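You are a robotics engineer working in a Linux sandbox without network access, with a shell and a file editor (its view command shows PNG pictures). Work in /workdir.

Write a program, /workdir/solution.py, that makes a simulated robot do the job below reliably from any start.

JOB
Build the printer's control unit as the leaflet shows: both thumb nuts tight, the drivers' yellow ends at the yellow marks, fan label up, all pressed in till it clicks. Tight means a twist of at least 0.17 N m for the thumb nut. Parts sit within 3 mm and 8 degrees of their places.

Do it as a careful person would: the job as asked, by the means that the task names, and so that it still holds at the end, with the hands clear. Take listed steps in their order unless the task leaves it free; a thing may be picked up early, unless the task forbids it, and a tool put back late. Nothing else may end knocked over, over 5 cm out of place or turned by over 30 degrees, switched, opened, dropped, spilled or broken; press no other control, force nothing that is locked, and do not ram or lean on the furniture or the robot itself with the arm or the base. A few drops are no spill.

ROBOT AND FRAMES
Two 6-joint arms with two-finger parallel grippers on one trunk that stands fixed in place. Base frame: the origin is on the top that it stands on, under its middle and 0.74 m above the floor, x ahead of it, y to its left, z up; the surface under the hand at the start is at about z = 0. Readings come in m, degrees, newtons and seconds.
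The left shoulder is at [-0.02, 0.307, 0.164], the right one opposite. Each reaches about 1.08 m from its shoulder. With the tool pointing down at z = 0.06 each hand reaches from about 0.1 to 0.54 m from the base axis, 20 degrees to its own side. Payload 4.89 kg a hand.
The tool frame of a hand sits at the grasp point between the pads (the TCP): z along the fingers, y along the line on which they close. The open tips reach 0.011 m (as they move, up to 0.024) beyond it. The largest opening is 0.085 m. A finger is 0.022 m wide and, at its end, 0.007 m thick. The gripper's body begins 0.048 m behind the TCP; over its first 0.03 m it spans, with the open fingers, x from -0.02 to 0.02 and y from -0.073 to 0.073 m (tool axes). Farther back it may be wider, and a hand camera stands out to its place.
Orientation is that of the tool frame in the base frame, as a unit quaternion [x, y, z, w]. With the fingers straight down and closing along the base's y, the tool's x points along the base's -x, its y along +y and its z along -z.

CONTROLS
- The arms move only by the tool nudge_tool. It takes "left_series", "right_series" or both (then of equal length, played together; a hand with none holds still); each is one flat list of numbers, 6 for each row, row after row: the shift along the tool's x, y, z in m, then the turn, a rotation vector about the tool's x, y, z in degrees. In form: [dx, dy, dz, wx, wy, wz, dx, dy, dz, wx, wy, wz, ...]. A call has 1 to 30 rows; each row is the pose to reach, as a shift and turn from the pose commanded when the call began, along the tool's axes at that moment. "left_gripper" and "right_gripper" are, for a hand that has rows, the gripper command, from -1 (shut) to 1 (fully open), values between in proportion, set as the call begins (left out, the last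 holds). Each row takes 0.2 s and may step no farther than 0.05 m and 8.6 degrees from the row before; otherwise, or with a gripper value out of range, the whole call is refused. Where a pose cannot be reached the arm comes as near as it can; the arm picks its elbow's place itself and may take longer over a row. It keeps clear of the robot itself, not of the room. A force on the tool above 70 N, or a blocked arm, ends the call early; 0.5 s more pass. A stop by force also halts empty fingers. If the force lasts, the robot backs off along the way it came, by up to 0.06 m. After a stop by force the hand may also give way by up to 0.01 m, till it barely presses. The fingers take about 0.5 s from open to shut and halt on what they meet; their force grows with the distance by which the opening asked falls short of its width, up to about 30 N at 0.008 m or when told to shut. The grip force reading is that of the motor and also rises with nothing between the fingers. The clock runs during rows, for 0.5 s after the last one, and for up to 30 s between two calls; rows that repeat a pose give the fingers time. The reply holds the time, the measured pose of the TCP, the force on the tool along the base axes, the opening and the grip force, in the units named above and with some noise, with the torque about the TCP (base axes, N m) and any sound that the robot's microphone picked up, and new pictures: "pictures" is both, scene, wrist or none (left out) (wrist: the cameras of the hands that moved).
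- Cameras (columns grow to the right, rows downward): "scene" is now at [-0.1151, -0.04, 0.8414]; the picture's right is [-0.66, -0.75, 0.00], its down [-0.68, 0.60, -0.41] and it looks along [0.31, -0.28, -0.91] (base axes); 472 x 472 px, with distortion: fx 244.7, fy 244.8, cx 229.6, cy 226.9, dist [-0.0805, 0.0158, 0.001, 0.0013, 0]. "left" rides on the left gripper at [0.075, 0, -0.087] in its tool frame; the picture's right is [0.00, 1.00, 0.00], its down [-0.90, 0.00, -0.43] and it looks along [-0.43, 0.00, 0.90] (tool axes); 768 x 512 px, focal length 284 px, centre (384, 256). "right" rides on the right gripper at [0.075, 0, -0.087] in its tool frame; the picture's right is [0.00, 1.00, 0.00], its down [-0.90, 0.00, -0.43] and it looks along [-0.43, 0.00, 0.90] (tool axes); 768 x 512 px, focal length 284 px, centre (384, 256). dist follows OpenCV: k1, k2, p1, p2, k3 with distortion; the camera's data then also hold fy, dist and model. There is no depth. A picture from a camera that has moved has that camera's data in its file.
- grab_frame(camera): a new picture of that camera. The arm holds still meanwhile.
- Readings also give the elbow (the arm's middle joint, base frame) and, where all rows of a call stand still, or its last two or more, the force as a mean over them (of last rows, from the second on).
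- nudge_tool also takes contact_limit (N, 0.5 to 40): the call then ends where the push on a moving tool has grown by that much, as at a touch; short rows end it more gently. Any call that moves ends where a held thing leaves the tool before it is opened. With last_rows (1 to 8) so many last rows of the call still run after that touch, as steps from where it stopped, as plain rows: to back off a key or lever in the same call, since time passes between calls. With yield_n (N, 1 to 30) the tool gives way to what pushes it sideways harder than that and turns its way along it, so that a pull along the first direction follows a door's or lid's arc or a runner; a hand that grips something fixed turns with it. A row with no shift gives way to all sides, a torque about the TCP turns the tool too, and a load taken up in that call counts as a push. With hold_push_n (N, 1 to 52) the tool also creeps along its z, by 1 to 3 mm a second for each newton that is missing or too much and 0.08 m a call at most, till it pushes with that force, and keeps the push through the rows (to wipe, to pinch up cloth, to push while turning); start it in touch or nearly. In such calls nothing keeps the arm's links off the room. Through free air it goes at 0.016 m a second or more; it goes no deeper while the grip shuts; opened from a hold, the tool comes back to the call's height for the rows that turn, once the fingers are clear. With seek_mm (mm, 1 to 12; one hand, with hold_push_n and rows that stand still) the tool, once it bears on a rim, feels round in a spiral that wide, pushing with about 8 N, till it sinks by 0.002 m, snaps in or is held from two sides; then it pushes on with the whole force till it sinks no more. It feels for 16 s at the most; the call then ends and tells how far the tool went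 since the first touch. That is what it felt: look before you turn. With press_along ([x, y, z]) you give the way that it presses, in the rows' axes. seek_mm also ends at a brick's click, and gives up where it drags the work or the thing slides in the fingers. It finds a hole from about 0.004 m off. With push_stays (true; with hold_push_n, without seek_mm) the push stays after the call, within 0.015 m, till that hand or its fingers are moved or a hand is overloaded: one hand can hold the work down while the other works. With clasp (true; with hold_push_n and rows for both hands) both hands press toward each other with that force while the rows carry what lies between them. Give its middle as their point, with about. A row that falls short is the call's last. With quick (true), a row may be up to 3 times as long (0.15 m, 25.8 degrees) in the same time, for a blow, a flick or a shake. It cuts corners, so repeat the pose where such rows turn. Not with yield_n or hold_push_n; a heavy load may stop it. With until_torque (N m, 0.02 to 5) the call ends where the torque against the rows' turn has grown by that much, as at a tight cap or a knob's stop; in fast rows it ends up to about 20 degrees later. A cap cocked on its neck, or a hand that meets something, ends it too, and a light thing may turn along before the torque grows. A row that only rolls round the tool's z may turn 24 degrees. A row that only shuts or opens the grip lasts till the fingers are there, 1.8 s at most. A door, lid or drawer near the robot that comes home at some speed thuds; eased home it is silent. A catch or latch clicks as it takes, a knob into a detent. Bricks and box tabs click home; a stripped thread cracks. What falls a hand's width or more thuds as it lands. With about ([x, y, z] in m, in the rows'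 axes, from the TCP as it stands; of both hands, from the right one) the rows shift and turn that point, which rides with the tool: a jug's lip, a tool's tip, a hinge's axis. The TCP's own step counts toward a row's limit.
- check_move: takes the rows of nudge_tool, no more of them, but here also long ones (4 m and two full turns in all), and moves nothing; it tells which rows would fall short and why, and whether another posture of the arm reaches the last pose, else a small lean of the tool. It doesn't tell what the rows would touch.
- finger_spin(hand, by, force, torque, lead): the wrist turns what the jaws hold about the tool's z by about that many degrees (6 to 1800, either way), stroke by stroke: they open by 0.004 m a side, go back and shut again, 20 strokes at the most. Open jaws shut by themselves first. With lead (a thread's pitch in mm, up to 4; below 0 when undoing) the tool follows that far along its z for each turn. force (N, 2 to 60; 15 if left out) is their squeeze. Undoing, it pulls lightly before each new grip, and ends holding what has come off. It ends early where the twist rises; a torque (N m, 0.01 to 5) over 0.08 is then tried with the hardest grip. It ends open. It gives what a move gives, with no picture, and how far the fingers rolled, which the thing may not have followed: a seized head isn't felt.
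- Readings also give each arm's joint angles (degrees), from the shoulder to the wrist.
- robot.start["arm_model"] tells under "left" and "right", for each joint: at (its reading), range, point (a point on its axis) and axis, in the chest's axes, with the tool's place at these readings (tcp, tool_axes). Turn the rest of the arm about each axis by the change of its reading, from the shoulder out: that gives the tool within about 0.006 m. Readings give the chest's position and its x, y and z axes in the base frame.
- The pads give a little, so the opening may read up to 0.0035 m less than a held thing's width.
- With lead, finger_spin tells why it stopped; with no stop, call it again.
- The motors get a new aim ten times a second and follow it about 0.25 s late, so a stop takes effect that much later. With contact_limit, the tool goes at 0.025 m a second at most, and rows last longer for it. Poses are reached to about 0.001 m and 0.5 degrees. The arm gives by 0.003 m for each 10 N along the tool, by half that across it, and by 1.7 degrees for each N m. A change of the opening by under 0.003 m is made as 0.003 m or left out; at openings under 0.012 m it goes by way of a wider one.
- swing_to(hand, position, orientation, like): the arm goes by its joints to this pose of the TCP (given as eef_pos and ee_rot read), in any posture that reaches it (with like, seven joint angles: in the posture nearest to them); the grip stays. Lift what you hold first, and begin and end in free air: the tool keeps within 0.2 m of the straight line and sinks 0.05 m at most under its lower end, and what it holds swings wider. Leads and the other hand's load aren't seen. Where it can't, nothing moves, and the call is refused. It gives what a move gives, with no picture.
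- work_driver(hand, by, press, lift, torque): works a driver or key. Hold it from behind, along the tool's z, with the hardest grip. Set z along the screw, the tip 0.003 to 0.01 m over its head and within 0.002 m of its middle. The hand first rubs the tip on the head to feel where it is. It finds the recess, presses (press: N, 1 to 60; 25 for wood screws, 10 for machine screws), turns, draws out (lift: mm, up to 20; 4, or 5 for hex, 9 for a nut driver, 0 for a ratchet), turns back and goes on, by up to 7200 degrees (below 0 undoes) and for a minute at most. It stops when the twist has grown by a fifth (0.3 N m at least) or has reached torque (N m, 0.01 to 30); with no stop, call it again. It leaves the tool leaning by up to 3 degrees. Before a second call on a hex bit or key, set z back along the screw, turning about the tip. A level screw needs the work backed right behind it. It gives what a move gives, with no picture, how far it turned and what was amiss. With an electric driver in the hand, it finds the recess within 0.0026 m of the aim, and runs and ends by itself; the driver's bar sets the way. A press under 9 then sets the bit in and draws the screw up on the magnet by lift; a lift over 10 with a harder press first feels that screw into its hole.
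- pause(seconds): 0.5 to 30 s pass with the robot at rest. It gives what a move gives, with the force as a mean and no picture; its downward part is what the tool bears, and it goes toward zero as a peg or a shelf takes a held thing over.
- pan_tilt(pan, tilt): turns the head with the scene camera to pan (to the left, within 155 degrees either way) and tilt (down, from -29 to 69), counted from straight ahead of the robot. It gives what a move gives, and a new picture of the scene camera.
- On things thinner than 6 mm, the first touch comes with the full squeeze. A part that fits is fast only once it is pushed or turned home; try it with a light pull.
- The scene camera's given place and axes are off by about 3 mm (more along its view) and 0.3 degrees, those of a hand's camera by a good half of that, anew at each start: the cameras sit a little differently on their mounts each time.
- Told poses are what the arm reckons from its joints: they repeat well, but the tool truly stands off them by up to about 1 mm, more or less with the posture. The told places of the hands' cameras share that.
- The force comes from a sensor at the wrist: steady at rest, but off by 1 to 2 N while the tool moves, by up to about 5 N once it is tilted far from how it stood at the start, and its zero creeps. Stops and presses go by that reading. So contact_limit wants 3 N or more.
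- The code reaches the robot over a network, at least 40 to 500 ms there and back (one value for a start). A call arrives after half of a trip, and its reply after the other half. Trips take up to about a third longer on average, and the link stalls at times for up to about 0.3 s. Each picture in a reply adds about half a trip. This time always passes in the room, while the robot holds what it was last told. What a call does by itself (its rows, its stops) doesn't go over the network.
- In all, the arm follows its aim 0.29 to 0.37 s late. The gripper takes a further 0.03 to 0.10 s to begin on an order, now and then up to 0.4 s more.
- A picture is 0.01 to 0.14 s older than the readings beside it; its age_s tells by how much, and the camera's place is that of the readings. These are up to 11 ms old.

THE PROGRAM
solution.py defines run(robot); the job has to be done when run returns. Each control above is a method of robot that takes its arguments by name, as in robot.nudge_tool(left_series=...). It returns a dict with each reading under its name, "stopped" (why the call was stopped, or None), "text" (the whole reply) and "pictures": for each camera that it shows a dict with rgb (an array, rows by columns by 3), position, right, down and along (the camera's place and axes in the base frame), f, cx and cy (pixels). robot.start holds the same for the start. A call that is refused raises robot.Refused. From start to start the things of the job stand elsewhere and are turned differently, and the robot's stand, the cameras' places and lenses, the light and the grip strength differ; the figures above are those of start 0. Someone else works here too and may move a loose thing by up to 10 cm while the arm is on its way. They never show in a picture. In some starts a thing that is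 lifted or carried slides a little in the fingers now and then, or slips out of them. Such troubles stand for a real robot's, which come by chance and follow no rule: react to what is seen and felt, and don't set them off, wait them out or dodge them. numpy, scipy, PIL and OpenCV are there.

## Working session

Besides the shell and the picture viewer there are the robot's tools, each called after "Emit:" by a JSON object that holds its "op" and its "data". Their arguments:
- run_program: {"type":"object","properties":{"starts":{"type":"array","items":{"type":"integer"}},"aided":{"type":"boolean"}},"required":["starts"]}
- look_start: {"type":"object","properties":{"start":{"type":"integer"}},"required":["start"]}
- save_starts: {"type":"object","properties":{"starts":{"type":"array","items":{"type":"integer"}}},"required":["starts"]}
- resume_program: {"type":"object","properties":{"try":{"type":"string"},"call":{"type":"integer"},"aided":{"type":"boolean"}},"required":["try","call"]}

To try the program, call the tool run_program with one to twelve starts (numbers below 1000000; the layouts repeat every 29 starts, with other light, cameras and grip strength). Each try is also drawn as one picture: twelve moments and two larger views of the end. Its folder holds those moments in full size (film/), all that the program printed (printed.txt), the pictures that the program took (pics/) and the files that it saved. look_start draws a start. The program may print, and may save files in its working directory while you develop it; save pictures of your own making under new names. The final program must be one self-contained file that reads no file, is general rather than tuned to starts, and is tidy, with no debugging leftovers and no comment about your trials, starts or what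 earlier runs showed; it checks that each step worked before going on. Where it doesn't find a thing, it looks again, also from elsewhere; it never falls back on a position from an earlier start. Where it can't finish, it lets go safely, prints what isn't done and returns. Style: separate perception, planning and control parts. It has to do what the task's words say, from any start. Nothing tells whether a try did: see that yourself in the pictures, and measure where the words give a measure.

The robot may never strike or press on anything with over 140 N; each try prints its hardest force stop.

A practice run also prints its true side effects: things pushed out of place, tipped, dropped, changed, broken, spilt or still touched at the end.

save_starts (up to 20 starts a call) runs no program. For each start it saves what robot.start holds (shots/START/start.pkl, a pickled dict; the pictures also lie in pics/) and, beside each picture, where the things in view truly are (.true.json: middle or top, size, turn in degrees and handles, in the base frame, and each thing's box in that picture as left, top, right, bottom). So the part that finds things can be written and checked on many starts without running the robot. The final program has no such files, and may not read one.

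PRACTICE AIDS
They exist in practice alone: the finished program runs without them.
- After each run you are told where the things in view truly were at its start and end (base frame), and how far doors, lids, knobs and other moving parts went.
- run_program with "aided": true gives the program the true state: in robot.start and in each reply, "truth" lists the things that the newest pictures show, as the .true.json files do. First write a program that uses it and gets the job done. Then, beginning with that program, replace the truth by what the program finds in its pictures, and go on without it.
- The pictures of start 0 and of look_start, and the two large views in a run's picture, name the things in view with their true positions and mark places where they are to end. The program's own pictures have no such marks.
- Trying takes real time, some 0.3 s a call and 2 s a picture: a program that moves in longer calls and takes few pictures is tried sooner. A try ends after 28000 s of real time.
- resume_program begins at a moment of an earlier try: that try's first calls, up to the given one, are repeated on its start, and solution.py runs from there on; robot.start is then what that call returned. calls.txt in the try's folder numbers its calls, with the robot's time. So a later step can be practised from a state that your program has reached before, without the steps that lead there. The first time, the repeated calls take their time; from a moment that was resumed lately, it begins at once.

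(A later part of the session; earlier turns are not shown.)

```bash
cd /workdir && cat src/30*.py src/32*.py src/34*.py
```

```text
# =============================================================================
# Perception: pictures, drawing shapes into them and fitting their poses
# =============================================================================

class Picture:
    """A pinhole picture with the pose of its camera (x right, y down, z along)."""

    def __init__(self, rgb, eye, focal, centre, usable=None):
        self.rgb, self.eye, self.focal, self.centre = rgb, eye, focal, np.asarray(centre, float)
        self.usable = np.ones(rgb.shape[:2], bool) if usable is None else usable
        self.size, self.balance = np.array(rgb.shape[1::-1]), None

    @classmethod
    def from_reply(cls, data):
        rgb, focal, centre = np.asarray(data['rgb']), data['f'], (data['cx'], data['cy'])
        usable = None
        if data.get('dist') is not None:
            lens = np.array([[focal, 0, centre[0]], [0, data.get('fy', focal), centre[1]], [0, 0, 1]])
            ideal = np.array([[focal, 0, centre[0]], [0, focal, centre[1]], [0, 0, 1]])
            u, v = cv2.initUndistortRectifyMap(lens, np.asarray(data['dist'], float), None, ideal,
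                                               rgb.shape[1::-1], cv2.CV_32FC1)
            usable = (u >= 0) & (v >= 0) & (u <= rgb.shape[1] - 1) & (v <= rgb.shape[0] - 1)
            rgb = cv2.remap(rgb, u, v, cv2.INTER_CUBIC, borderMode=cv2.BORDER_REPLICATE)
        eye = pose(data['position'], axes_from(data['along'], np.asarray(data['down'], float)))
        return cls(rgb.astype(np.float32) / 255, eye, focal, np.array(centre) - 0.5, usable)

    def reduced(self, factor):
        if factor == 1:
            return self
        size = self.size // factor
        cut = np.s_[:size[1] * factor, :size[0] * factor]
        rgb = cv2.resize(self.rgb[cut], size, interpolation=cv2.INTER_AREA)
        usable = cv2.resize(self.usable[cut].astype(np.float32), size, interpolation=cv2.INTER_AREA)
        return Picture(rgb, self.eye, self.focal / factor, (self.centre + 0.5) / factor - 0.5, usable > 0.99)

    def project(self, points):
        local = apply(inverse(self.eye), points)
        return self.centre + self.focal * local[..., :2] / np.maximum(local[..., 2:], 5 * MM)

    def rays(self, pixels):
        local = (np.asarray(pixels) - self.centre) / self.focal
        return np.concatenate([local, np.ones_like(local[..., :1])], -1) @ self.eye[:3, :3].T

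    def on_level(self, pixels, z):
        """The points at height z that these pixels show."""
        rays = self.rays(pixels)
        return self.eye[:3, 3] + rays * (z - self.eye[2, 3]) / np.minimum(rays[..., 2:], -1e-3)

    def shows(self, points):
        pixels = np.round(self.project(points)).astype(int)
        inside = np.all((pixels >= 0) & (pixels < self.size), -1)
        pixels = np.clip(pixels, 0, self.size - 1)
        return inside & self.usable[pixels[..., 1], pixels[..., 0]]

    def window(self, shape, frame, margin, clip=True):
        """Left, top, right and bottom of the pixels round a shape."""
        pixels = self.project(apply(frame, shape.vertices))
        low = np.floor(pixels.min(0)).astype(int) - margin
        high = np.ceil(pixels.max(0)).astype(int) + margin + 1
        if clip:
            low, high = np.clip(low, 0, self.size), np.clip(high, 0, self.size)
        return (*low, *high)

    def draw(self, shape, frame, window, fine=1):
        """Shade numbers and inverse depths of a shape, with fine x fine samples a pixel."""
        left, top, right, bottom = window
        size = np.array([right - left, bottom - top]) * fine
        shades, nearness = np.zeros(size[::-1], np.uint16), np.zeros(size[::-1], np.float32)
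        local = inverse(self.eye) @ frame
        points, normals = apply(local, shape.vertices), shape.normals @ local[:3, :3].T
        offsets = np.sum(normals * apply(local, shape.anchors), 1)
        focal, centre = self.focal * fine, (self.centre - (left, top) + 0.5) * fine - 0.5
        near = 1 / np.maximum(points[:, 2], 5 * MM)
        pixels = centre + focal * points[:, :2] * near[:, None]
        columns = ((np.arange(size[0]) - centre[0]) / focal).astype(np.float32)
        rows = ((np.arange(size[1]) - centre[1]) / focal).astype(np.float32)[:, None]
        for index in np.flatnonzero(offsets < -1e-4):
            face = shape.faces[index]
            corners = pixels[face]
            u0, v0 = np.maximum(corners.min(0), 0).astype(int)
            u1, v1 = np.minimum(corners.max(0) + 2, size).astype(int)
            if u1 <= u0 or v1 <= v0:
                continue
            inside = np.zeros((v1 - v0, u1 - u0), np.uint8)
            cv2.fillConvexPoly(inside, np.round((corners - (u0, v0)) * 16).astype(np.int32), 1, shift=4)
            a, b, c = (normals[index] / offsets[index]).tolist()
            plane = np.minimum(a * columns[u0:u1] + (b * rows[v0:v1] + c), float(near[face].max()))
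            front = (plane > nearness[v0:v1, u0:u1]) & (inside > 0)
            nearness[v0:v1, u0:u1][front] = plane[front]
            shades[v0:v1, u0:u1][front] = shape.shade_of[index]
        return shades, nearness

    def covered_by(self, shape, frame, margin):
        """The pixels that show a shape or lie within a margin of it."""
        shades, _ = self.draw(shape, frame, (0, 0, *self.size))
        return cv2.dilate(shades, disc(margin)) > 0

    def without(self, shape, frame):
        """The picture with a shape left out."""
        picture = Picture(self.rgb, self.eye, self.focal, self.centre, self.usable & ~self.covered_by(shape, frame, 4))
        picture.balance = self.balance
        return picture

    def behind(self, spheres):
        """The pixels in which spheres, given as rows of (x, y, z, radius), hide what lies on the table."""
        rays = self.rays(np.moveaxis(np.indices(self.size // 4), 0, -1) * 4 + 1.5)
        rays /= np.linalg.norm(rays, axis=2, keepdims=True)
        offsets = spheres[:, :3] - self.eye[:3, 3]
        along = rays @ offsets.T
        inside = along ** 2 - np.sum(offsets ** 2, 1) + spheres[:, 3] ** 2
        entry = self.eye[2, 3] + rays[..., 2:] * (along - np.sqrt(np.abs(inside)))
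        hidden = np.any((along > 0) & (inside > 0) & (entry > 25 * MM), 2)
        return cv2.resize(np.uint8(hidden.T), self.size, interpolation=cv2.INTER_NEAREST) > 0


def blur(image, sigma):
    return cv2.GaussianBlur(image, (0, 0), sigma, borderType=cv2.BORDER_REPLICATE)


def local_mean(image, weight, sigma):
    return blur(image * weight[..., None], sigma) / (blur(weight, sigma)[..., None] + 1e-12)


class Overlay:
    """A shape drawn over a picture, each shade in the colour that the picture has there."""
    FINE, SOFTNESS, DETAIL = 3, 1.05, 3.0

    def __init__(self, picture, shape, frame):
        self.picture, self.shape = picture, shape
        self.window = left, top, right, bottom = picture.window(shape, frame, 9)
        self.empty = min(right - left, bottom - top) < 12
        if self.empty:
            return
        self.seen = blur(picture.rgb[top:bottom, left:right], 0.6)
        self.usable = picture.usable[top:bottom, left:right].astype(np.float32)
        fine, nearness = picture.draw(shape, frame, self.window, self.FINE)
        middle = np.s_[self.FINE // 2::self.FINE, self.FINE // 2::self.FINE]
        self.shades = fine[middle]
        self.nearness = cv2.dilate(np.ascontiguousarray(nearness[middle]), np.ones((5, 5)))
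        self.active = (self.nearness > 0) & (self.usable > 0)
        self.empty = self.active.sum() < 30
        if self.empty:
            return
        outside = self.usable * (self.nearness == 0)
        self.ground = local_mean(self.seen, outside + np.float32(1e-4) * self.usable, 2.5)
        self.colours = np.zeros((len(shape.materials), 3), np.float32)
        self.colours += self._shade_means(self.seen)
        for _ in range(2):
            self.colours = np.clip(self.colours + self._shade_means(self.seen - self.paint(fine)), 0, 1)
        self.painted = self.paint(fine)
        self.residual = self.detail(self.seen - self.painted)[self.active]

    def _shade_means(self, image):
        shades, weight, count = self.shades.ravel(), self.usable.ravel(), len(self.colours)
        sums = [np.bincount(shades, image[..., i].ravel() * weight, count) for i in range(3)]
        area = np.bincount(shades, weight, count)
        fallback = image[self.active].mean(0)
        return ((np.column_stack(sums) + 0.01 * fallback) / (area[:, None] + 0.01)).astype(np.float32)

    def paint(self, fine):
        table = np.zeros((len(self.colours), 4), np.float32)
        table[1:, :3], table[0, 3] = self.colours[1:], 1
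        layers = cv2.resize(np.take(table, fine, 0), self.seen.shape[1::-1], interpolation=cv2.INTER_AREA)
        layers = blur(layers, self.SOFTNESS)
        return layers[..., :3] + layers[..., 3:] * self.ground

    def detail(self, image):
        return image - local_mean(image, self.usable + np.float32(1e-4), self.DETAIL)

    def likeness(self):
        """How well the drawn edges match those in the picture, from -1 to 1."""
        if self.empty:
            return 0.0
        seen, painted = self.detail(self.seen)[self.active], self.detail(self.painted)[self.active]
        return float(np.sum(seen * painted) / np.sqrt(np.sum(seen ** 2) * np.sum(painted ** 2) + 1e-12))

    def slopes(self, twists, centre):
        """How the drawing changes under each of these twists of the shape."""
        rows, columns = np.nonzero(self.active)
        pixels = np.column_stack([columns + self.window[0], rows + self.window[1]])
        points = self.picture.eye[:3, 3] + self.picture.rays(pixels) / self.nearness[self.active][:, None]
        along_u = cv2.Sobel(self.painted, -1, 1, 0, ksize=1, scale=0.5)[self.active]
        along_v = cv2.Sobel(self.painted, -1, 0, 1, ksize=1, scale=0.5)[self.active]
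        change, out = np.zeros_like(self.seen), []
        for twist in twists:
            moved = points + 1e-5 * (twist[:3] + np.cross(twist[3:], points - centre))
            flow = (self.picture.project(moved) - pixels) / 1e-5
            change[self.active] = -along_u * flow[:, :1] - along_v * flow[:, 1:]
            out.append(self.detail(change)[self.active].ravel())
        return np.column_stack(out).astype(float)

    def weights(self):
        size = np.sum(self.residual ** 2, 1)
        scale = max(2.5 * np.mean(size), 1e-5)
        return np.repeat(1 / (scale + size), 3)


def freedoms(rotation, shifts, turns):
    """Twists along and about three axes, each as large as is to be expected (mm, degrees)."""
    twists = np.zeros((6, 6))
    twists[:3, :3] = (rotation * shifts).T * MM
    twists[3:, 3:] = (rotation * turns).T * DEG
    return twists[np.any(twists, 1)]


ON_TABLE = freedoms(np.eye(3), (8, 8, 0), (0, 0, 12))
ON_SUPPORT = freedoms(np.eye(3), (8, 8, 1.5), (0.15, 0.15, 12))


def fit_pose(shape, pictures, guess, twists, reductions=(2, 1), rounds=6):
    """Move a shape along the given twists till its edges lie on those in the pictures.

    Returns the pose and its likeness.
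    """
    centre, amounts, frame, overlays = apply(guess, shape.centre), np.zeros(len(twists)), guess, []
    for factor in reductions:
        views = [picture.reduced(factor) for picture in pictures]
        for _ in range(rounds):
            overlays = [Overlay(view, shape, frame) for view in views]
            normal, pull, sweep = np.eye(len(twists)), -amounts, 0.0
            for overlay in overlays:
                if not overlay.empty:
                    slopes = overlay.slopes(twists, centre)
                    weighted = slopes.T * overlay.weights() / 4
                    normal, pull = normal + weighted @ slopes, pull + weighted @ overlay.residual.ravel()
            step = 1.3 * np.linalg.solve(normal, pull)
            amounts = amounts + step
            before, frame = frame, twisted(guess, amounts @ twists, centre)
            for view in views:
                moves = view.project(apply(frame, shape.vertices)) - view.project(apply(before, shape.vertices))
                sweep = max(sweep, np.abs(moves).max())
            if sweep < 0.08:
                break
    return frame, float(np.mean([overlay.likeness() for overlay in overlays]))


def disc(radius):
    return cv2.getStructuringElement(cv2.MORPH_ELLIPSE, (2 * radius + 1, 2 * radius + 1))


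class HandCamera:
    """Where a hand camera truly sits on its gripper, as told by the pads in its picture."""

    def __init__(self, picture, tool, gap):
        self.balance, told_mount = WhiteBalance(), inverse(tool) @ picture.eye
        picture.usable = ~picture.covered_by(linkage_shape(gap), tool @ SIDEWAYS, 0)
        twists = freedoms(tool[:3, :3], (2, 2, 2), (0, 0, 0))
        pads, self.likeness = fit_pose(pads_shape(gap), [picture], tool @ FACE_ON, twists, (3, 2, 1))
        self.error = inverse(picture.eye) @ (tool @ FACE_ON) @ inverse(pads) @ picture.eye
        self.mount = told_mount @ self.error

    def corrected(self, picture, tool, gap, spheres):
        """The picture with its camera's true place, and with the gripper and these spheres left out."""
        picture.eye = picture.eye @ self.error
        picture.usable = ~(picture.covered_by(linkage_shape(gap), tool @ SIDEWAYS, 4)
                           | picture.covered_by(pads_shape(gap), tool @ FACE_ON, 2) | picture.behind(spheres))
        picture.balance = self.balance
        self.balance.learn(picture)
        return picture


# =============================================================================
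# Perception: colours, and searching for parts by them
# =============================================================================

class Colour(namedtuple('Colour', 'red blue light saturation hue shading')):
    """Two opponent chromas, the log of the lightness, and three spreads."""

    def density(self, tones):
        axis = unit((self.red, self.blue)).tolist()
        red, blue, light = tones[..., 0] - self.red, tones[..., 1] - self.blue, tones[..., 2] - self.light
        squares = (((red * axis[0] + blue * axis[1]) / self.saturation) ** 2
                   + ((blue * axis[0] - red * axis[1]) / self.hue) ** 2 + (light / self.shading) ** 2)
        return np.exp(-np.minimum(squares, 80) / 2) / ((2 * np.pi) ** 1.5 * self.saturation * self.hue * self.shading)


MAT = Colour(-0.25, 0.11, -0.95, 0.025, 0.02, 0.2)
TABLE_COLOURS = (MAT, Colour(-0.22, 0.08, -1.3, 0.03, 0.025, 0.25), Colour(-0.17, 0.04, -1.65, 0.04, 0.03, 0.35),
                 Colour(0.25, -0.155, -0.52, 0.05, 0.02, 0.1), Colour(0.35, -0.22, -0.82, 0.04, 0.02, 0.17),
                 Colour(0.39, -0.245, -1.3, 0.045, 0.02, 0.3), Colour(0.28, -0.105, -1.12, 0.055, 0.016, 0.25))
MATERIAL_COLOURS = {
    'black': Colour(0.01, -0.01, -2.2, 0.12, 0.1, 0.65), 'white': Colour(0.01, -0.01, -0.45, 0.06, 0.045, 0.35),
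    'steel': Colour(0.01, -0.01, -0.95, 0.07, 0.05, 0.5), 'brass': Colour(0.39, -0.37, -1.25, 0.24, 0.05, 0.45),
    'yellow': Colour(0.53, -0.6, -0.9, 0.25, 0.05, 0.35), 'copper': Colour(0.29, -0.25, -1.25, 0.25, 0.13, 0.5),
    'orange': Colour(0.9, -0.29, -1.25, 0.3, 0.06, 0.4), 'red': Colour(1.3, -0.07, -1.35, 0.3, 0.05, 0.35),
    'green': Colour(-0.35, -0.43, -1.4, 0.15, 0.06, 0.55), 'pcb': Colour(-0.37, -0.42, -1.8, 0.24, 0.1, 0.45),
    'blue': Colour(-0.66, 0.57, -1.25, 0.18, 0.05, 0.4), 'navy': Colour(-0.6, 0.52, -1.15, 0.25, 0.07, 0.6),
    'purple': Colour(-0.07, 0.41, -1.15, 0.15, 0.08, 0.45)}
ANY_COLOUR = 0.1


def tones_of(rgb):
    red, green, blue = np.moveaxis(rgb * np.float32((1, 1, 1.07)), -1, 0)
    light = (red + green + blue) / 3 + 0.03
    return np.stack([0.87 * (red - (green + blue) / 2) / light, 0.75 * (blue - green) / light, np.log(light)], -1)


def table_density(tones):
    return sum(colour.density(tones) for colour in TABLE_COLOURS) / len(TABLE_COLOURS)


class WhiteBalance:
    """The colour cast of a camera, taken from the picture that has shown most of the mat."""

    def __init__(self):
        self.cast, self.support = np.zeros(3, np.float32), 50

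    def learn(self, picture):
        offsets = (tones_of(picture.rgb[::6, ::6])[picture.usable[::6, ::6]] - MAT[:3]) * (1, 1, 0)
        cast = np.zeros(3)
        for radius in (0.11, 0.08, 0.05, 0.04, 0.03):
            near = np.linalg.norm(offsets - cast, axis=1) < radius
            cast = offsets[near].sum(0) / max(near.sum(), 1)
        if near.sum() > self.support:
            self.cast, self.support = np.float32(cast), near.sum()


class Colouring:
    """What the colours of a picture's pixels say they show."""

    def __init__(self, picture):
        self.picture, self.known = picture, {}
        self.tones = tones_of(blur(picture.rgb, 0.5)) - picture.balance.cast
        sample = self.tones[picture.usable][::37]
        exposures = np.linspace(-0.5, 0.5, 11)
        fits = [np.log(table_density(sample - UP * exposure) + ANY_COLOUR).sum() - 50 * abs(exposure)
                for exposure in exposures]
        self.tones[..., 2] -= exposures[np.argmax(fits)]
        self.table = table_density(self.tones)
        self.anything = (0.2 * self.table + ANY_COLOUR
                         + sum(colour.density(self.tones) for colour in MATERIAL_COLOURS.values()) / 16)

    def evidence(self, material):
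        """The log odds of each pixel for a material against all else; for the table they are at most 0."""
        if material not in self.known:
            if material in MATERIAL_COLOURS:
                odds = np.log((MATERIAL_COLOURS[material].density(self.tones) + ANY_COLOUR / 4) / self.anything)
                odds = np.clip(odds, np.where(self.table > 4 * ANY_COLOUR, -2.5, -1.2), 2)
            else:
                odds = np.clip(np.log((self.table + 1e-9) / self.anything), -1.8, 0)
            self.known[material] = np.float32(odds * self.picture.usable)
        return self.known[material]

    def bare(self):
        """The pixels that surely show bare table."""
        bare = np.uint8((self.table > 4 * ANY_COLOUR) & self.picture.usable)
        bare = cv2.morphologyEx(cv2.medianBlur(bare, 3), cv2.MORPH_OPEN, disc(3))
        return cv2.erode(cv2.dilate(bare, disc(2)), disc(3)) > 0

    def scores(self, shape, frame, shifts):
        """The evidence for a shape with bare table round it, in square metres, at each shift."""
        picture, centre = self.picture, apply(frame, shape.centre)
        window = picture.window(shape, frame, 5)
        if min(window[2] - window[0], window[3] - window[1]) < 8:
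            return np.zeros(len(shifts))
        shades, _ = picture.draw(shape, frame, window)
        near = cv2.dilate(shades, disc(4)) > 0
        stride = int(np.sqrt(near.sum() / 450)) + 1
        rows, columns = np.nonzero(near[::stride, ::stride])
        shades = shades[rows * stride, columns * stride]
        moves = np.round(picture.project(centre + shifts) - picture.project(centre)).astype(int)
        columns = np.clip(columns[:, None] * stride + window[0] + moves[:, 0], 0, picture.size[0] - 1)
        rows = np.clip(rows[:, None] * stride + window[1] + moves[:, 1], 0, picture.size[1] - 1)
        pixels, materials = rows * picture.size[0] + columns, shape.materials[shades]
        total = sum(self.evidence(material).take(pixels[materials == material]).sum(0) for material in set(materials))
        return total * (stride * apply(inverse(picture.eye), centre)[2] / picture.focal) ** 2

    def match(self, shape, frame):
        """How well a shape's colours agree with the picture, and how much of the table round it
        is bare; both up to 1."""
        picture = self.picture
        rim = int(9 * MM * picture.focal / distance(picture.eye, frame)) + 3
        left, top, right, bottom = window = picture.window(shape, frame, rim)
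        if min(right - left, bottom - top) < 8:
            return 0.0, 0.0
        cut = np.s_[top:bottom, left:right]
        shades, usable = picture.draw(shape, frame, window)[0], picture.usable[cut]
        values = [self.evidence(material)[cut][(shape.materials == material)[shades] & usable]
                  for material in set(shape.materials) & set(MATERIAL_COLOURS)]
        weight = sum(np.sqrt(len(value)) for value in values)
        agreement = sum(value.sum() / np.sqrt(max(len(value), 1)) for value in values) / (2 * weight + 10)
        around = (cv2.dilate(shades, disc(rim)) > 0) & (cv2.dilate(shades, disc(2)) == 0) & usable
        shown = min(1.3 * np.sum(usable & (shades > 0)) / (np.sum(shades > 0) + 1), 1)
        return shown * agreement, shown * np.sum(self.table[cut][around] > ANY_COLOUR) / (around.sum() + 1)


class Sighting(namedtuple('Sighting', 'kind frame likeness agreement bareness')):
    @property
    def worth(self):
        unusual = self.frame[2, 2] < (0.9 if self.kind.is_squat else -0.5)
        return self.likeness + self.agreement + self.bareness - 0.2 * unusual


def likely_poses(kind, colourings, place, reach, count):
    """The resting poses near a place (x, y, z) for which the colours speak most."""
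    steps = np.linspace(-reach, reach, 2 * int(min(reach / (1.7 * MM), 8)) + 1)
    shifts = np.array([(x, y, 0) for x in steps for y in steps])
    found = []
    for rest in kind.rests:
        period = 2 * np.pi / (len(kind.twins) if rest[2, 2] > 0.99 else 1)
        options = []
        for yaw in np.arange(0, period - 1e-6, (10 if kind.is_large else 20) * DEG):
            frame = flat_pose(*place, yaw) @ rest
            frame[:2, 3] += place[:2] - apply(frame, kind.shape.centre)[:2]
            scores = sum(colouring.scores(kind.shape, frame, shifts) for colouring in colourings)
            options.append((scores.max(), shifted(frame, shifts[np.argmax(scores)])))
        found += [option for i, option in enumerate(options)
                  if option[0] >= max(options[i - 1][0], options[(i + 1) % len(options)][0])]
    found.sort(key=lambda option: (not (kind.is_squat and option[1][2, 2] > 0.99), -option[0]))
    return [frame for _, frame in found[:count]]


def sight(kind, colourings, guess):
    """Fit a part from a guess, and judge the result by its edges and its colours."""
    pictures = [colouring.picture for colouring in colourings]
    size = max(kind.shape.radius * p.focal / distance(p.eye, guess) for p in pictures)
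    twists = ON_SUPPORT if kind.is_large else ON_TABLE
    frame, likeness = fit_pose(kind.marks, pictures, guess, twists, [f for f in (4, 2) if size > 11 * f] + [1])
    return Sighting(kind, frame, likeness, *np.mean([c.match(kind.shape, frame) for c in colourings], 0))


def search(kind, colourings, place, reach, count=4):
    """The best sighting of a part near a place."""
    sightings = [sight(kind, colourings, frame) for frame in likely_poses(kind, colourings, place, reach, count)]
    return max(sightings, key=lambda sighting: sighting.worth)
```

```bash
cd /workdir && cat src/38*.py src/40*.py
```

```text
# =============================================================================
# Perception: a map of the table and of the parts on it
# =============================================================================

MAP_LOW, MAP_CELL, MAP_SHAPE = np.array([-0.3, -1.2]), 4 * MM, (290, 480)
MAP_POINTS = MAP_LOW + (np.moveaxis(np.indices(MAP_SHAPE), 0, -1) + 0.5) * MAP_CELL
WORK_LOW, WORK_HIGH = np.array([-0.02, -1.0]), np.array([0.72, 0.5])
LEVELS = np.array([0, 7, 14, 22, 32, 45, 60, 80, 100, 130, 160, 200, 240, 280]) * MM
OVERHANG, WALL_HEIGHT, LEAFLET_SLOPE = 3, 1.0, 2.1


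def inside_work_area(points, margin=0.0):
    return np.all((points[..., :2] > WORK_LOW + margin) & (points[..., :2] < WORK_HIGH - margin), -1)


def unsurveyed_heights():
    """Heights to keep above before anything is seen: low things, then leaflets, then the wall."""
    return np.float32(np.interp(MAP_POINTS[..., 0], (0.48, 0.66, 0.685, 0.69), (0.07, 0.27, 0.27, WALL_HEIGHT)))


def onto_map(picture, image, z):
    """An image of a picture's size, as it falls on the map at height z; zero outside the view."""
    cells = np.array([[0, MAP_CELL, MAP_POINTS[0, 0, 0]], [MAP_CELL, 0, MAP_POINTS[0, 0, 1]], [0, 0, z], [0, 0, 1]])
    local = inverse(picture.eye)[:3] @ cells
    lens = np.array([[picture.focal, 0, picture.centre[0]], [0, picture.focal, picture.centre[1]], [0, 0, 1]])
    warped = cv2.warpPerspective(image, lens @ local, MAP_SHAPE[::-1], flags=cv2.INTER_NEAREST | cv2.WARP_INVERSE_MAP)
    depth = local[2, 0] * np.arange(MAP_SHAPE[1]) + local[2, 1] * np.arange(MAP_SHAPE[0])[:, None] + local[2, 2]
    return warped * (depth > 0.02)


def at_all_levels(picture, mask):
    return np.array([onto_map(picture, np.uint8(mask), z) for z in LEVELS]) > 0


def footprint(shape, frame, margin):
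    cells = (apply(frame, shape.vertices)[:, :2] - MAP_POINTS[0, 0]) / MAP_CELL
    mask = cv2.fillConvexPoly(np.zeros(MAP_SHAPE, np.uint8), cv2.convexHull(np.int32(cells[:, ::-1] * 16)), 1, shift=4)
    return cv2.dilate(mask, disc(round(margin / MAP_CELL))) > 0


class Survey:
    """What pictures from several sides tell: space in front of bare table is free."""

    def __init__(self, colourings, arm_bases):
        self.colourings, self.stock = colourings, inside_work_area(MAP_POINTS)
        for base in arm_bases:
            self.stock &= np.linalg.norm(MAP_POINTS - base[:2], axis=2) > 90 * MM
        self.free = np.zeros((len(LEVELS), *MAP_SHAPE), bool)
        self.seen = np.zeros(MAP_SHAPE, bool)
        for colouring in colourings:
            self.carve(colouring)
        depths, bare = MAP_POINTS[:, 0, 0], self.free[0, :, inside_work_area(MAP_POINTS).any(0)].sum(0)
        ended = (depths > 0.68) & (bare <= 0.6 * np.interp(0.66, depths, bare))
        self.wall = depths[ended].min(initial=0.76)

    def carve(self, colouring):
        self.free |= at_all_levels(colouring.picture, colouring.bare())
        self.seen |= onto_map(colouring.picture, np.uint8(colouring.picture.usable), 0) > 0

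    def explain(self, things):
        """Take known things off the map, with the space that only they hide."""
        hidden, other = np.zeros_like(self.free), np.zeros_like(self.free)
        for colouring in self.colourings:
            picture = colouring.picture
            covered = np.zeros_like(picture.usable)
            for thing in things:
                if picture.shows(apply(thing.frame, thing.kind.shape.vertices)).any():
                    covered |= picture.covered_by(thing.kind.shape, thing.frame, 5)
            hidden |= at_all_levels(picture, covered)
            other |= at_all_levels(picture, picture.usable & ~covered)
        self.free |= hidden & ~other
        for thing in things:
            self.free |= footprint(thing.kind.shape, thing.frame, 8 * MM)

    def is_taken(self, point, radius):
        return np.any(~self.free[1] & (np.linalg.norm(MAP_POINTS - point[:2], axis=2) < radius))

    def heights(self):
        """How high unknown things may stand. The only tall ones are leaflets, which lean back."""
        taken = ~self.free
        taken[:OVERHANG] = np.logical_or.accumulate(taken[OVERHANG - 1::-1], 0)[::-1]
        heights = np.append(LEVELS, LEVELS[-1])[np.logical_and.accumulate(taken, 0).sum(0)]
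        heights = np.where(self.seen, heights, np.minimum(heights, unsurveyed_heights()))
        heights = np.where(MAP_POINTS[..., 0] < 0.45, np.minimum(heights, 0.1), heights)
        heights[MAP_POINTS[..., 0] < WORK_LOW[0]] = 0
        heights = cv2.morphologyEx(np.float32(heights), cv2.MORPH_OPEN, np.ones((3, 3)))
        heights = np.maximum(heights, cv2.morphologyEx(heights * (heights > 0.11), cv2.MORPH_CLOSE, disc(8)))
        depths = MAP_POINTS[..., 0] - np.maximum.accumulate(np.where(heights > 0, MAP_LOW[0], MAP_POINTS[..., 0]), 0)
        heights = np.float32(np.where(heights > 0.11, np.minimum(heights, 0.025 + LEAFLET_SLOPE * depths), heights))
        heights[MAP_POINTS[..., 0] > self.wall] = WALL_HEIGHT
        return heights

    def hints(self, kind):
        """The middles of the heaps that have a part's size; those first that have most of its
        colour and stand free."""
        shares, views = np.zeros(MAP_SHAPE), np.full(MAP_SHAPE, 0.01)
        for colouring in self.colourings:
            shares += onto_map(colouring.picture, np.float32(colouring.evidence(kind.colour) > 0), LEVELS[1])
            views += onto_map(colouring.picture, np.float32(colouring.picture.usable), LEVELS[1])
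        taken = np.uint8(~self.free[:OVERHANG].all(0) & self.seen & self.stock)
        sizes, found = np.sort(kind.shape.high - kind.shape.low), []
        for neck in (2, 4, 6):
            labels, _ = ndimage.label(ndimage.binary_opening(taken, np.ones((neck, neck))))
            for cells in ndimage.value_indices(labels, ignore_value=0).values():
                centre, sides, _ = cv2.minAreaRect(np.float32(MAP_POINTS[cells]))
                share = np.mean(shares[cells] / views[cells])
                if (0.5 * sizes[2] < max(sides) + MAP_CELL < 1.15 * sizes[2] + 30 * MM and share > 0.03
                        and min(sides) < 1.15 * sizes[1] + 25 * MM
                        and all(np.linalg.norm(centre - place[:2]) > 0.4 * sizes[2] for _, place in found)):
                    heap = np.zeros(MAP_SHAPE, np.uint8)
                    heap[cells] = 1
                    ring = cv2.dilate(heap, disc(4)) > cv2.dilate(heap, disc(2))
                    found.append((share * np.mean(self.free[:OVERHANG, ring]) ** 4, np.append(centre, 0)))
        return [place for _, place in sorted(found, key=lambda entry: -entry[0])]

    def views(self, kind, place):
        """The pictures that show a place best."""
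        around = place + 0.7 * kind.shape.radius * np.vstack([np.eye(3)[:2], -np.eye(3)[:2], np.zeros(3)])
        worth = [colouring.picture.shows(around).mean() ** 2 / np.linalg.norm(colouring.picture.eye[:3, 3] - place)
                 for colouring in self.colourings]
        return [self.colourings[i] for i in np.argsort(worth)[::-1][:3] if worth[i] > 0.4 * max(worth)]

    def sightings(self, kind):
        reach = np.clip(0.3 * kind.shape.radius, 7 * MM, 25 * MM)
        return [search(kind, self.views(kind, place), place, reach, 2)
                for place in self.hints(kind)[:14] if self.views(kind, place)]


class Thing:
    def __init__(self, kind, frame):
        self.kind, self.frame = kind, frame

    @property
    def centre(self):
        return apply(self.frame, self.kind.shape.centre)


def is_convincing(sighting):
    return sighting.likeness > (0.4 if sighting.kind.is_large else 0.55) and sighting.agreement > 0 and sighting.worth > 1.6


class Scene:
    """What is known of the table: the unit as far as it is built, loose parts and other things."""

    def __init__(self, arm_bases):
        self.arm_bases, self.survey, self.clutter = arm_bases, None, unsurveyed_heights()
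        self.unit, self.done, self.loose, self.guesses = None, [], [], {}

    def remap(self, pictures):
        """Start anew from pictures of the whole table; tells whether the chassis is in them."""
        self.survey, self.loose, self.guesses = Survey([Colouring(picture) for picture in pictures], self.arm_bases), [], {}
        self.unit = None
        for kind in (unit_kind(self.done), BOARD, BRIDGE):
            best = next(iter(self.candidates(kind)), None)
            if best and best.worth > 1.9 - 0.3 * (self.unit is None):
                self.guesses[kind].remove(best)
                self.add(Thing(kind, best.frame))
        self.clutter = self.survey.heights()
        return self.unit is not None

    def candidates(self, kind):
        """Sightings from afar that haven't been looked at closely yet, the best first."""
        if kind not in self.guesses:
            wanted = kind not in KIT or sum(step.kind is kind for step in self.done) < KIT.count(kind)
            self.guesses[kind] = sorted(self.survey.sightings(kind) if wanted else [], key=lambda s: -s.worth)
        return [guess for guess in self.guesses[kind] if guess.worth > 1.1
                and self.survey.is_taken(apply(guess.frame, kind.shape.centre), kind.shape.radius / 2)]

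    def add(self, thing):
        if thing.kind in KIT:
            self.loose.append(thing)
        else:
            self.unit = thing
        self.survey.explain([thing])
        self.clutter = self.survey.heights()

    def learn(self, picture):
        colouring = Colouring(picture)
        self.survey.carve(colouring)
        self.clutter = self.survey.heights()
        return colouring

    def seat(self, step):
        return self.unit.frame @ BOARD_ON_CHASSIS @ step.seat

    def tick_off(self, step):
        self.done.append(step)
        self.unit.kind = unit_kind(self.done)

    def terrain(self, without=None):
        things = self.loose + [self.unit] * (self.unit is not None)
        return Terrain(self.clutter, [thing for thing in things if thing is not without])

    def refit_unit(self, picture):
        """Fit the unit from where it was last seen; tells whether it is still about there."""
        guess = flat_pose(*self.unit.frame[:2, 3], 0.5 * MM, yaw_of(self.unit.frame))
        frame, likeness = fit_pose(self.unit.kind.marks, [picture], guess, ON_SUPPORT, (4, 2, 1), 5)
        if likeness > 0.42:
            self.unit.frame = frame
        return likeness > 0.42


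def fit_in_hand(kind, picture, tool, guess):
    """How a part sits in the tool frame; it can only slide and turn between the pads."""
    twists = freedoms(tool[:3, :3], (1.5, 0.3, 1.5), (0.5, 3, 0.5))
    frame, likeness = fit_pose(kind.marks, [picture], tool @ guess, twists, (4, 2, 1) if kind.is_large else (2, 1))
    return inverse(tool) @ frame, likeness
```

```bash
cd /workdir && cat src/50*.py
```

```text
# =============================================================================
# Planning: free space, grasps, transfers and routes
# =============================================================================

class Terrain:
    """How high the things on the table stand, as maps that are grown by various radii."""
    FINE, LINK_BALL = MAP_CELL / 4, ((6, 60), (10, 55), (13, 45), (15, 30))

    def __init__(self, clutter, things):
        drawn = np.zeros(np.multiply(clutter.shape, 4), np.float32)
        tops = []
        for thing in things:
            for piece in thing.kind.shape.pieces:
                corners = apply(thing.frame, [(x, y, z) for z in (piece.z0, piece.z1) for x, y in piece.outline])
                tops.append((corners[:, 2].max(), (corners[:, :2] - MAP_LOW) / self.FINE - 0.5))
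        for top, cells in sorted(tops, key=lambda entry: entry[0]):
            cv2.fillConvexPoly(drawn, cv2.convexHull(np.int32(cells[:, ::-1] * 16)), float(top), shift=4)
        fine = np.maximum(drawn, cv2.resize(clutter, drawn.shape[::-1], interpolation=cv2.INTER_NEAREST))
        self.coarse = cv2.dilate(fine, np.ones((4, 4)), anchor=(0, 0))[::4, ::4].copy()
        self.maps = {'fingers': (cv2.dilate(fine, disc(1)), self.FINE), 'body': (cv2.dilate(fine, disc(4)), self.FINE),
                     'parts': (cv2.dilate(self.coarse, disc(4)), MAP_CELL),
                     'travel': (np.maximum(cv2.dilate(self.coarse, disc(5)), 40 * MM), MAP_CELL),
                     'links': (np.max([cv2.dilate(self.coarse, disc(cells)) + np.float32(lift * MM)
                                       for cells, lift in self.LINK_BALL], 0), MAP_CELL)}

    def room(self, points, layer):
        """How far the lowest of these points is above a map."""
        heights, cell = self.maps[layer]
        cells = np.clip((points[:, :2] - MAP_LOW) / cell, 0, np.subtract(heights.shape, 1)).astype(int)
        return float(np.min(points[:, 2] - heights[cells[:, 0], cells[:, 1]]))

    def room_at_work(self, tool, gap):
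        fingers, body = (apply(tool, points) for points in gripper_points(round(gap / MM)))
        return min(self.room(fingers, 'fingers') - 0.3 * MM, self.room(body, 'body') - 2.5 * MM)

    def has_room_for(self, points):
        """Whether a part with these points would lie on bare table."""
        return inside_work_area(points).all() and self.room(points * (1, 1, 0), 'parts') > -1 * MM

    def room_in_travel(self, tool, points):
        return self.room(apply(tool, points), 'travel') - 15 * MM

    def lifted(self, tool, points):
        """The pose, raised if these points of the tool are too low for travel."""
        return shifted(tool, UP * max(-self.room_in_travel(tool, points), 0))

    def room_for_links(self, spheres):
        return self.room(np.vstack(spheres[1:3])[:, :3], 'links')

    def free_spots(self, radius, near, count):
        """Places with bare table all round, spread out and the nearest to a point first."""
        room = ndimage.distance_transform_edt(self.coarse < 1 * MM) * MAP_CELL
        cells = np.argwhere(room > radius)
        points = MAP_LOW + (cells + 0.5) * MAP_CELL
        cost = np.linalg.norm(points - near, axis=1) - 4 * np.minimum(room[tuple(cells.T)], radius + 0.05)
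        cost[~inside_work_area(points, 0.05)] = np.inf
        spots = []
        while len(spots) < count and len(cost) and np.isfinite(cost.min()):
            spots.append(points[np.argmin(cost)])
            cost[np.linalg.norm(points - spots[-1], axis=1) < 0.085] = np.inf
        return spots


SIDE_WALL = 0.615
CAMERA_POST = np.array([(-0.09, 0, z, 0.085) for z in np.arange(0, 0.9, 0.06)])


def sphere_room(a, b):
    return np.min(np.linalg.norm(a[:, None, :3] - b[:, :3], axis=2) - a[:, 3:] - b[:, 3])


def clear_of_robot(spheres, other_arm):
    """Whether an arm keeps clear of itself, the camera post, the other arm and the side wall."""
    (trunk, _, wrist, hand), arm = spheres, np.vstack(spheres)
    return (np.max(arm[:, 1] + arm[:, 3]) < SIDE_WALL and sphere_room(trunk, np.vstack([wrist, hand])) > 0
            and sphere_room(arm, CAMERA_POST) > 0 and sphere_room(arm, other_arm) > 0)


Grasp = namedtuple('Grasp', 'frame width area rough', defaults=[False])
SIDE_ROOM, RELEASE_ROOM = 4 * MM, 2.5 * MM


def pad_position(kind, handle, approach, floors):
    """Fingertip positions, the best first, at which a pad covers much of a handle, keeps above
    the floors (up, level) and misses the rest of the part; with the area covered."""
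    axis, plane = handle.axis, [1 - handle.axis, 2]
    basis = np.array([approach[plane], (-approach[2], approach[plane[0]])])

    def grid(low, high, steps):
        return np.stack(np.meshgrid(*np.linspace(low, high, steps).T), -1).reshape(-1, 2)

    def covered(points, margin):
        along, across = np.moveaxis(np.float32(points @ basis.T) - np.float32(tips @ basis.T)[:, None], -1, 0)
        along, across = along - margin, np.abs(across) - PAD_WIDTH / 2 - margin
        return (along < 0) & (across < 0) & (along + across < -0.6 * PAD_CORNER)

    low, high = handle.low[plane], handle.high[plane]
    tips = grid(low - 10 * MM, high + 10 * MM, 56)
    for up, level in floors:
        tips = tips[tips @ up[plane] + np.min(pad_outline(0) @ basis @ up[plane]) > level]
    for piece in kind.shape.pieces:
        a, b = np.append(piece.outline.min(0), piece.z0), np.append(piece.outline.max(0), piece.z1)
        if any(a[axis] < end and b[axis] > start for start, end in (
                (handle.low[axis] - 15 * MM, handle.low[axis] - 0.3 * MM),
                (handle.high[axis] + 0.3 * MM, handle.high[axis] + 15 * MM))):
            tips = tips[~covered(grid(a[plane], b[plane], 9), 1 * MM).any(1)]
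    if not len(tips):
        return []
    area = covered(grid(low + (high - low) / 24, high - (high - low) / 24, 12), 0).mean(1) * np.prod(high - low)
    depth, offset = basis @ (tips - (low + high) / 2).T
    ample = min(np.prod(high - low), 3.5e-4)
    order = np.argsort(-1.2 * np.minimum(area / ample, 1) + 8 * depth + 12 * np.abs(offset))
    return [(tips[i], area[i]) for i in order[:150:3] if area[i] > min(30 * MM ** 2, 0.2 * ample)]


def pierces(shape, points):
    """Whether any of the points lies in or next to one of a shape's pieces."""
    low = np.array([(*piece.outline.min(0), piece.z0) for piece in shape.pieces]) - 2 * MM
    high = np.array([(*piece.outline.max(0), piece.z1) for piece in shape.pieces]) + 2 * MM
    near = points[np.all((points > low.min(0)) & (points < high.max(0)), 1)][:, None]
    return bool(np.any(np.all((near > low) & (near < high), 2)))


@functools.cache
def grasps_between(kind, source, target):
    """Grasps that suit a part on two floors, each given as (up in the part's frame, level)."""
    floors = [(np.array(up), level) for up, level in (source, target)]
    found = []
    for handle in kind.handles:
        closing = np.eye(3)[handle.axis]
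        first, second = (up for up, _ in floors)
        swing = np.arctan2(np.cross(first, second) @ closing, first @ second)
        if max(abs(first @ closing), abs(second @ closing)) > 0.05 or abs(swing) > 130 * DEG:
            continue
        tilts = (np.array([0, 20, -20, 35, -35]) * DEG if abs(swing) < 10 * DEG
                 else swing - np.sign(swing) * np.array([28, 35, 42, 49, 56]) * DEG)
        width = handle.high[handle.axis] - handle.low[handle.axis]
        body = gripper_points(round((width + 2 * SIDE_ROOM) / MM))[1]
        for tilt in tilts:
            approach = -turn(handle.axis, tilt) @ first
            positions = pad_position(kind, handle, approach, floors)
            for flip in (1, -1):
                for position, area in positions:
                    tip = (handle.low + handle.high) / 2
                    tip[[1 - handle.axis, 2]] = position
                    frame = pose(tip - approach * fingertip_reach(width), axes_from(approach, flip * closing))
                    points = apply(frame, body)
                    if all(np.min(points @ up) > level + 2 * MM for up, level in floors) and not pierces(kind.shape, points):
                        found.append(Grasp(frame, width, area))
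                        break
    if kind is NUT and found and floors[0][0][2] > 0.99:
        found = [grasp._replace(frame=twin @ grasp.frame) for grasp in found for twin in kind.twins[:6]]
    return found


def rough_grasps(thing, terrain):
    """Pinches from all sides, as deep as the terrain allows, for a part whose handles are out of reach."""
    middle = apply(thing.frame, thing.kind.shape.mass_centre)
    points = apply(thing.frame, edge_points(thing.kind.shape, 2 * MM))
    found = []
    for heading, tilt in itertools.product(np.arange(24) * 15 * DEG, np.array([0, 18, -18, 35, -35]) * DEG):
        tool = hand_pose(middle, heading, tilt)
        across = apply(inverse(tool), points)[:, 1]
        width, reach = np.ptp(across), fingertip_reach(min(np.ptp(across), FULL_GAP))
        if width > FULL_GAP - 2 * SIDE_ROOM:
            continue
        tool = tool @ pose((0, across.min() + width / 2, 5 * MM - reach))
        jaws = [(x, y, reach) for x in (-9 * MM, 0, 9 * MM) for y in np.linspace(-width / 2, width / 2, 12)]
        room = min(terrain.room_at_work(tool, width + 2 * SIDE_ROOM), terrain.room(apply(tool, jaws), 'fingers'))
        tool = shifted(tool, UP * max(1 * MM - room, 0))
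        local = apply(inverse(tool), points)
        pinched = local[(np.abs(local[:, 0]) < PAD_WIDTH / 2) & (local[:, 2] < reach)]
        area = cv2.contourArea(cv2.convexHull(np.float32(pinched[:, ::2] / MM))) * MM ** 2 if len(pinched) > 2 else 0
        if area > 25 * MM ** 2:
            askew = 1 - np.abs(tool[:3, 1] @ thing.frame[:3, :3]).max()
            found.append((3 * askew + 60 * MM ** 2 / area + 0.3 * abs(tilt),
                          Grasp(inverse(thing.frame) @ tool, width, area, True)))
    return [grasp for _, grasp in sorted(found, key=lambda entry: entry[0])]


def table_floor(kind, frame):
    """The floor that the table makes under a part, raised by a little room for the fingers."""
    up = kind.rest_of(frame)[2, :3]
    heights = kind.shape.vertices @ up
    return tuple(np.round(up, 4)), round(heights.min() + min(0.14 * np.ptp(heights), 1.5 * MM), 5)


def lean_of(tool):
    return np.arccos(np.clip(-tool[2, 2], -1, 1))


def backed_off(tool, kind):
    """The pose from which open fingers slide onto a part."""
    return tool @ pose((0, 0, -np.clip(kind.shape.radius, 30 * MM, 75 * MM)))


def lookout(tool, terrain):
    """A pose behind a grasp from which the hand camera looks down on the part."""
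    if tool[2, 0] < 0:
        tool = pose(tool[:3, 3], axes_from(-UP, tool[:3, 1]))
    return terrain.lifted(tool @ pose((0, 0, -40 * MM)), hand_points(FULL_GAP))


def allowed_shortfall(kind):
    """How far above its seat a part may be let go, to be pressed home from the top."""
    return 0 if kind in (BOARD, NUT) else kind.fit.travel - 3.5 * MM


Transfer = namedtuple('Transfer', 'arm grasp target final cost')


class TransferPlanner:
    """Finds the next pick and place that brings a part nearer to its seat. A part that can't go
    there at once is set down in between: turned, stood up, or where the other arm reaches it."""
    HEADINGS = np.arange(12) * 30 * DEG

    def __init__(self, arms, scene, thing, seat):
        self.arms, self.thing, self.kind, self.seat = arms, thing, thing.kind, seat
        self.terrain, self.whole_terrain = scene.terrain(without=thing), scene.terrain()
        self.outline, self.known = edge_points(self.kind.shape, 12 * MM), {}
        radius = min(self.kind.shape.radius, 55 * MM) + 15 * MM
        self.spots = self.terrain.free_spots(radius, (2 * thing.centre[:2] + seat[:2, 3]) / 3, 14)

    def room(self, arm, tool, gap):
        """The room under an arm that works at this pose; -inf where it can't get there from above."""
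        key = arm.name, tool.round(5).tobytes(), gap
            self.known[key] = -np.inf
            low, high = (arm.chain.solve(shifted(tool, UP * lift), 6 * DEG) for lift in (0, 70 * MM))
            if low is not None and high is not None and np.abs(high - low).max() < 45 * DEG:
                room, spheres = self.terrain.room_at_work(tool, gap), arm.chain.spheres(low)
                if (room > -self.kind.fit.travel and self.terrain.room_for_links(spheres) > 0
                        and all(clear_of_robot(s, arm.other.parked) for s in (spheres, arm.chain.spheres(high)))):
                    self.known[key] = room

    def picks(self, source, floor):
        for grasp in grasps_between(self.kind, table_floor(self.kind, source), floor):
            for arm in self.arms:
                if self.room(arm, source @ grasp.frame, grasp.width + 2 * SIDE_ROOM) >= 0:
                    yield arm, grasp

    def strain(self, grasp, *places):
        """A cost for small contact areas and for leaning."""
        return 25 * MM ** 2 / grasp.area + 0.4 * max(lean_of(place @ grasp.frame) for place in places)

    def into_seat(self, source):
        """Transfers into the seat, with the camera looking down on it. Only fuses can't stand first."""
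        found, fit = [], self.kind.fit
        if source[2, 2] > 0.99 or self.kind in FUSES:
            picks = [pick for level in (fit.floor, fit.top - 6.8 * MM) for pick in self.picks(source, ((0, 0, 1), level))]
            for (arm, grasp), twin in itertools.product(picks, self.kind.twins):
                tool = self.seat @ twin @ grasp.frame
                if tool[2, 0] < -0.01 or (self.kind is NUT and lean_of(tool) > 2 * DEG):
                    continue
                short = max(-self.room(arm, tool, grasp.width + 2 * RELEASE_ROOM), 0)
                if short <= allowed_shortfall(self.kind):
                    cost = self.strain(grasp, source, self.seat) + lean_of(tool) + 0.3 * (short > 0) + 50 * short
                    found.append(Transfer(arm, grasp, self.seat @ twin, True, cost))
        return sorted(found, key=lambda transfer: transfer.cost)

    def fits(self, arm, grasp, target):
        return (self.room(arm, target @ grasp.frame, grasp.width + 2 * SIDE_ROOM) >= 0
                and self.terrain.has_room_for(apply(target, self.outline)))

    def via_table(self, source, spots, stops):
        """Transfers to the table from which the seat takes at most `stops` more set-downs."""
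        rests = {table_floor(self.kind, rest @ twin): rest @ twin
                 for rest in self.kind.firm_rests for twin in self.kind.twins[::-1]
                 if stops or rest[2, 2] > 0.99 or self.kind in FUSES}
        options = [(self.strain(grasp, source, rest), arm, grasp, rest)
                   for floor, rest in rests.items() for arm, grasp in self.picks(source, floor)]
        for spot in spots:
            found = []
            for (strain, arm, grasp, rest), heading in itertools.product(options, self.HEADINGS):
                target = flat_pose(*spot, 0, heading) @ rest
                if self.fits(arm, grasp, target):
                    cost = strain + self.cost_to_go(target, stops) + 0.1 * angle_between(source, target)
                    found.append(Transfer(arm, grasp, target, False, cost))
            yield from sorted((t for t in found if np.isfinite(t.cost)), key=lambda transfer: transfer.cost)[:8]

    def cost_to_go(self, source, stops):
        key = source.round(4).tobytes(), stops
            nearby = sorted(self.spots, key=lambda spot: np.linalg.norm(spot - source[:2, 3]))[:1]
            onward = self.via_table(source, nearby, stops - 1) if stops else iter(self.into_seat(source))
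            self.known[key] = getattr(next(onward, None), 'cost', np.inf)

    def into_the_open(self, source):
        """Transfers that only get a part out of a tight place, as it lies."""
        def on_table(rotation):
            x, y, _ = rotation @ self.kind.shape.mass_centre
            return pose((-x, -y, -np.min(self.kind.shape.vertices @ rotation[2])), rotation)

        toppling = Rotation.align_vectors([UP], [source[:3, :3] @ self.kind.rest_of(source)[2, :3]])[0].as_matrix()
        as_it_lies, at_rest = shifted(on_table(source[:3, :3]), UP * MM), on_table(toppling @ source[:3, :3])
        places = [flat_pose(*spot, 0, heading) for spot in self.spots for heading in sorted(wrap(self.HEADINGS), key=abs)]
        for grasp, arm in itertools.product(rough_grasps(self.thing, self.terrain), self.arms):
            if self.room(arm, source @ grasp.frame, grasp.width + 2 * SIDE_ROOM) >= 0:
                useful = (place for place in places if self.fits(arm, grasp, place @ as_it_lies)
                          and any(np.isfinite(self.cost_to_go(place @ at_rest, stops)) for stops in (0, 1)))
                for place in itertools.islice(useful, 0, 7, 3):
                    yield Transfer(arm, grasp, place @ as_it_lies, False, 0)

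    def is_passable(self, transfer):
        """Whether the arm has a way for each leg of a transfer."""
        arm, grasp, terrain = transfer.arm, transfer.grasp, self.whole_terrain
        pick, place = self.thing.frame @ grasp.frame, transfer.target @ grasp.frame
        view, empty = lookout(pick, terrain), hand_points(FULL_GAP)
        legs = ((backed_off(place, self.kind), arm.park_pose, empty), (arm.aim, view, empty),
                (view, backed_off(pick, self.kind), hand_points(grasp.width + 2 * SIDE_ROOM)),
                (pick, place, hand_points(grasp.width, apply(inverse(grasp.frame), self.outline))))
        return all(plan_route(arm.chain, start, goal, terrain, points, arm.other.parked) for start, goal, points in legs)

    def next_transfer(self, shunned=()):
        """The transfer that needs the fewest set-downs, other than by a shunned (arm, grasp); or None."""
        source = self.thing.frame
        transfers = itertools.chain(self.into_seat(source), self.via_table(source, self.spots, 0),
                                    self.via_table(source, self.spots[:8], 1), self.into_the_open(source))
        return next((transfer for transfer in transfers
                     if not any(transfer.arm is arm and transfer.grasp is grasp for arm, grasp in shunned)
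                     and self.is_passable(transfer)), None)


def upper_envelope(values):
    """The lowest concave sequence that is nowhere under the values."""
    out = np.array(values, float)
    for i, j in itertools.combinations(range(len(out)), 2):
        out[i:j + 1] = np.maximum(out[i:j + 1], np.linspace(values[i], values[j], j - i + 1))
    return out


def plan_route(chain, start, goal, terrain, points, other_arm):
    """Tool poses from over the start to over the goal, straight or round the arm's base, and
    lifted where they have to be; or None. The points stand for the hand and what it holds."""
    def sweep(first, last, straight):
        count = int(np.max(np.abs(last - first) * (3, 3, 3, 2, 2, 1)) / (9 * DEG)) + 2
        tools = [chain.tool(q) for q in np.linspace(first, last, count)]
        line = np.linspace(tools[0][:3, 3], tools[-1][:3, 3], count)
        return [pose(position, tool[:3, :3]) for position, tool in zip(line, tools)] if straight else tools

    def lift_for(tool):
        q = chain.solve(tool)
        links = terrain.room_for_links(chain.spheres(q)) - 10 * MM if q is not None else 0
        return max(-terrain.room_in_travel(tool, points), -links, 0)

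    def lifted(tools):
        lifts = upper_envelope([lift_for(tool) for tool in tools])
        tools = [shifted(tool, UP * lift) for tool, lift in zip(tools, lifts)]
        joints = [chain.solve(tool) for tool in tools]
        if any(q is None for q in joints) or np.abs(np.diff(joints, axis=0)).max() > 30 * DEG:
            return None
        return tools if all(clear_of_robot(chain.spheres(q), other_arm) for q in joints[1:-1]) else None

    first, last = (chain.solve(shifted(tool, UP * lift_for(tool))) for tool in (start, goal))
    if first is None or last is None:
        return None
    middle = (first + last) / 2
    detours = [np.array([heading, lift * DEG, elbow * DEG, (lift + elbow) * DEG, 90 * DEG, middle[5]])
               for lift, elbow in ((-5, 115), (-15, 110), (5, 95), (-5, 85)) for heading in (middle[0], 0)]
    routes = itertools.chain(
        (sweep(first, last, straight) for straight in (True, False)),
        (sweep(first, detour, straight) + sweep(detour, last, straight)[1:]
         for detour in detours for straight in (True, False)))
    return next(filter(None, map(lifted, routes)), None)


def hand_points(gap, load=None):
    points = np.vstack(gripper_points(round(gap / MM)))[::3]
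    return points if load is None else np.vstack([points, load])


def hand_pose(position, heading, tilt=0.0):
    """The fingers pointing down; at heading 0 the camera is on the robot's side."""
    return pose(position, turn(2, heading) @ np.diag([-1.0, 1, -1]) @ turn(1, tilt))


SURVEY_VIEWS = [(name, hand_pose((x, y, 0.3), heading * DEG, tilt * DEG)) for name, x, y, heading, tilt in (
    ('left', 0.5, 0.0, 0, 0), ('left', 0.2, 0.0, 0, 0), ('left', 0.3, 0.1, -90, 20), ('left', 0.5, 0.2, 45, 20),
    ('right', 0.4, -0.2, 45, 20), ('right', 0.4, -0.5, -45, 20), ('right', 0.4, -0.7, -45, 20),
    ('right', 0.5, -0.8, 45, 20), ('right', 0.3, -0.9, -90, 20))]


def views_of(point, reach, arms, terrain, avoid=None):
    """(arm, tool) from which a camera sees a point from about this far above, the handiest first.
    With `avoid`, the camera keeps away from that position."""
    options = []
    for arm, heading, tilt, slant in itertools.product(arms, np.arange(12) * 30 * DEG, (0, 25, -25), (12, 28)):
        tool = hand_pose((0, 0, 0), heading, tilt * DEG)
        ray = tool[:3, :3] @ turn(1, -slant * DEG)[:, 2]
        tool = shifted(tool, point - reach * ray - apply(tool, arm.camera.mount[:3, 3]))
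        q = arm.chain.solve(tool, 8 * DEG)
        if q is not None and (avoid is None or np.linalg.norm(point - reach * ray - avoid) > 0.4 * reach):
            lift = max(-terrain.room_in_travel(tool, hand_points(FULL_GAP)), 0)
            cost = 2 * np.arccos(-ray[2]) + 0.01 * abs(tilt) + 25 * lift + 0.3 * np.abs(q - arm.joints).max()
            options.append((cost + 0.5 * (not arm.other.is_parked()), arm, shifted(tool, UP * lift)))
    for _, arm, tool in sorted(options, key=lambda option: option[0]):
        q = arm.chain.solve(tool, 8 * DEG)
        if q is not None and terrain.room_for_links(arm.chain.spheres(q)) > 0:
            if clear_of_robot(arm.chain.spheres(q), arm.other.parked):
                yield arm, tool
```

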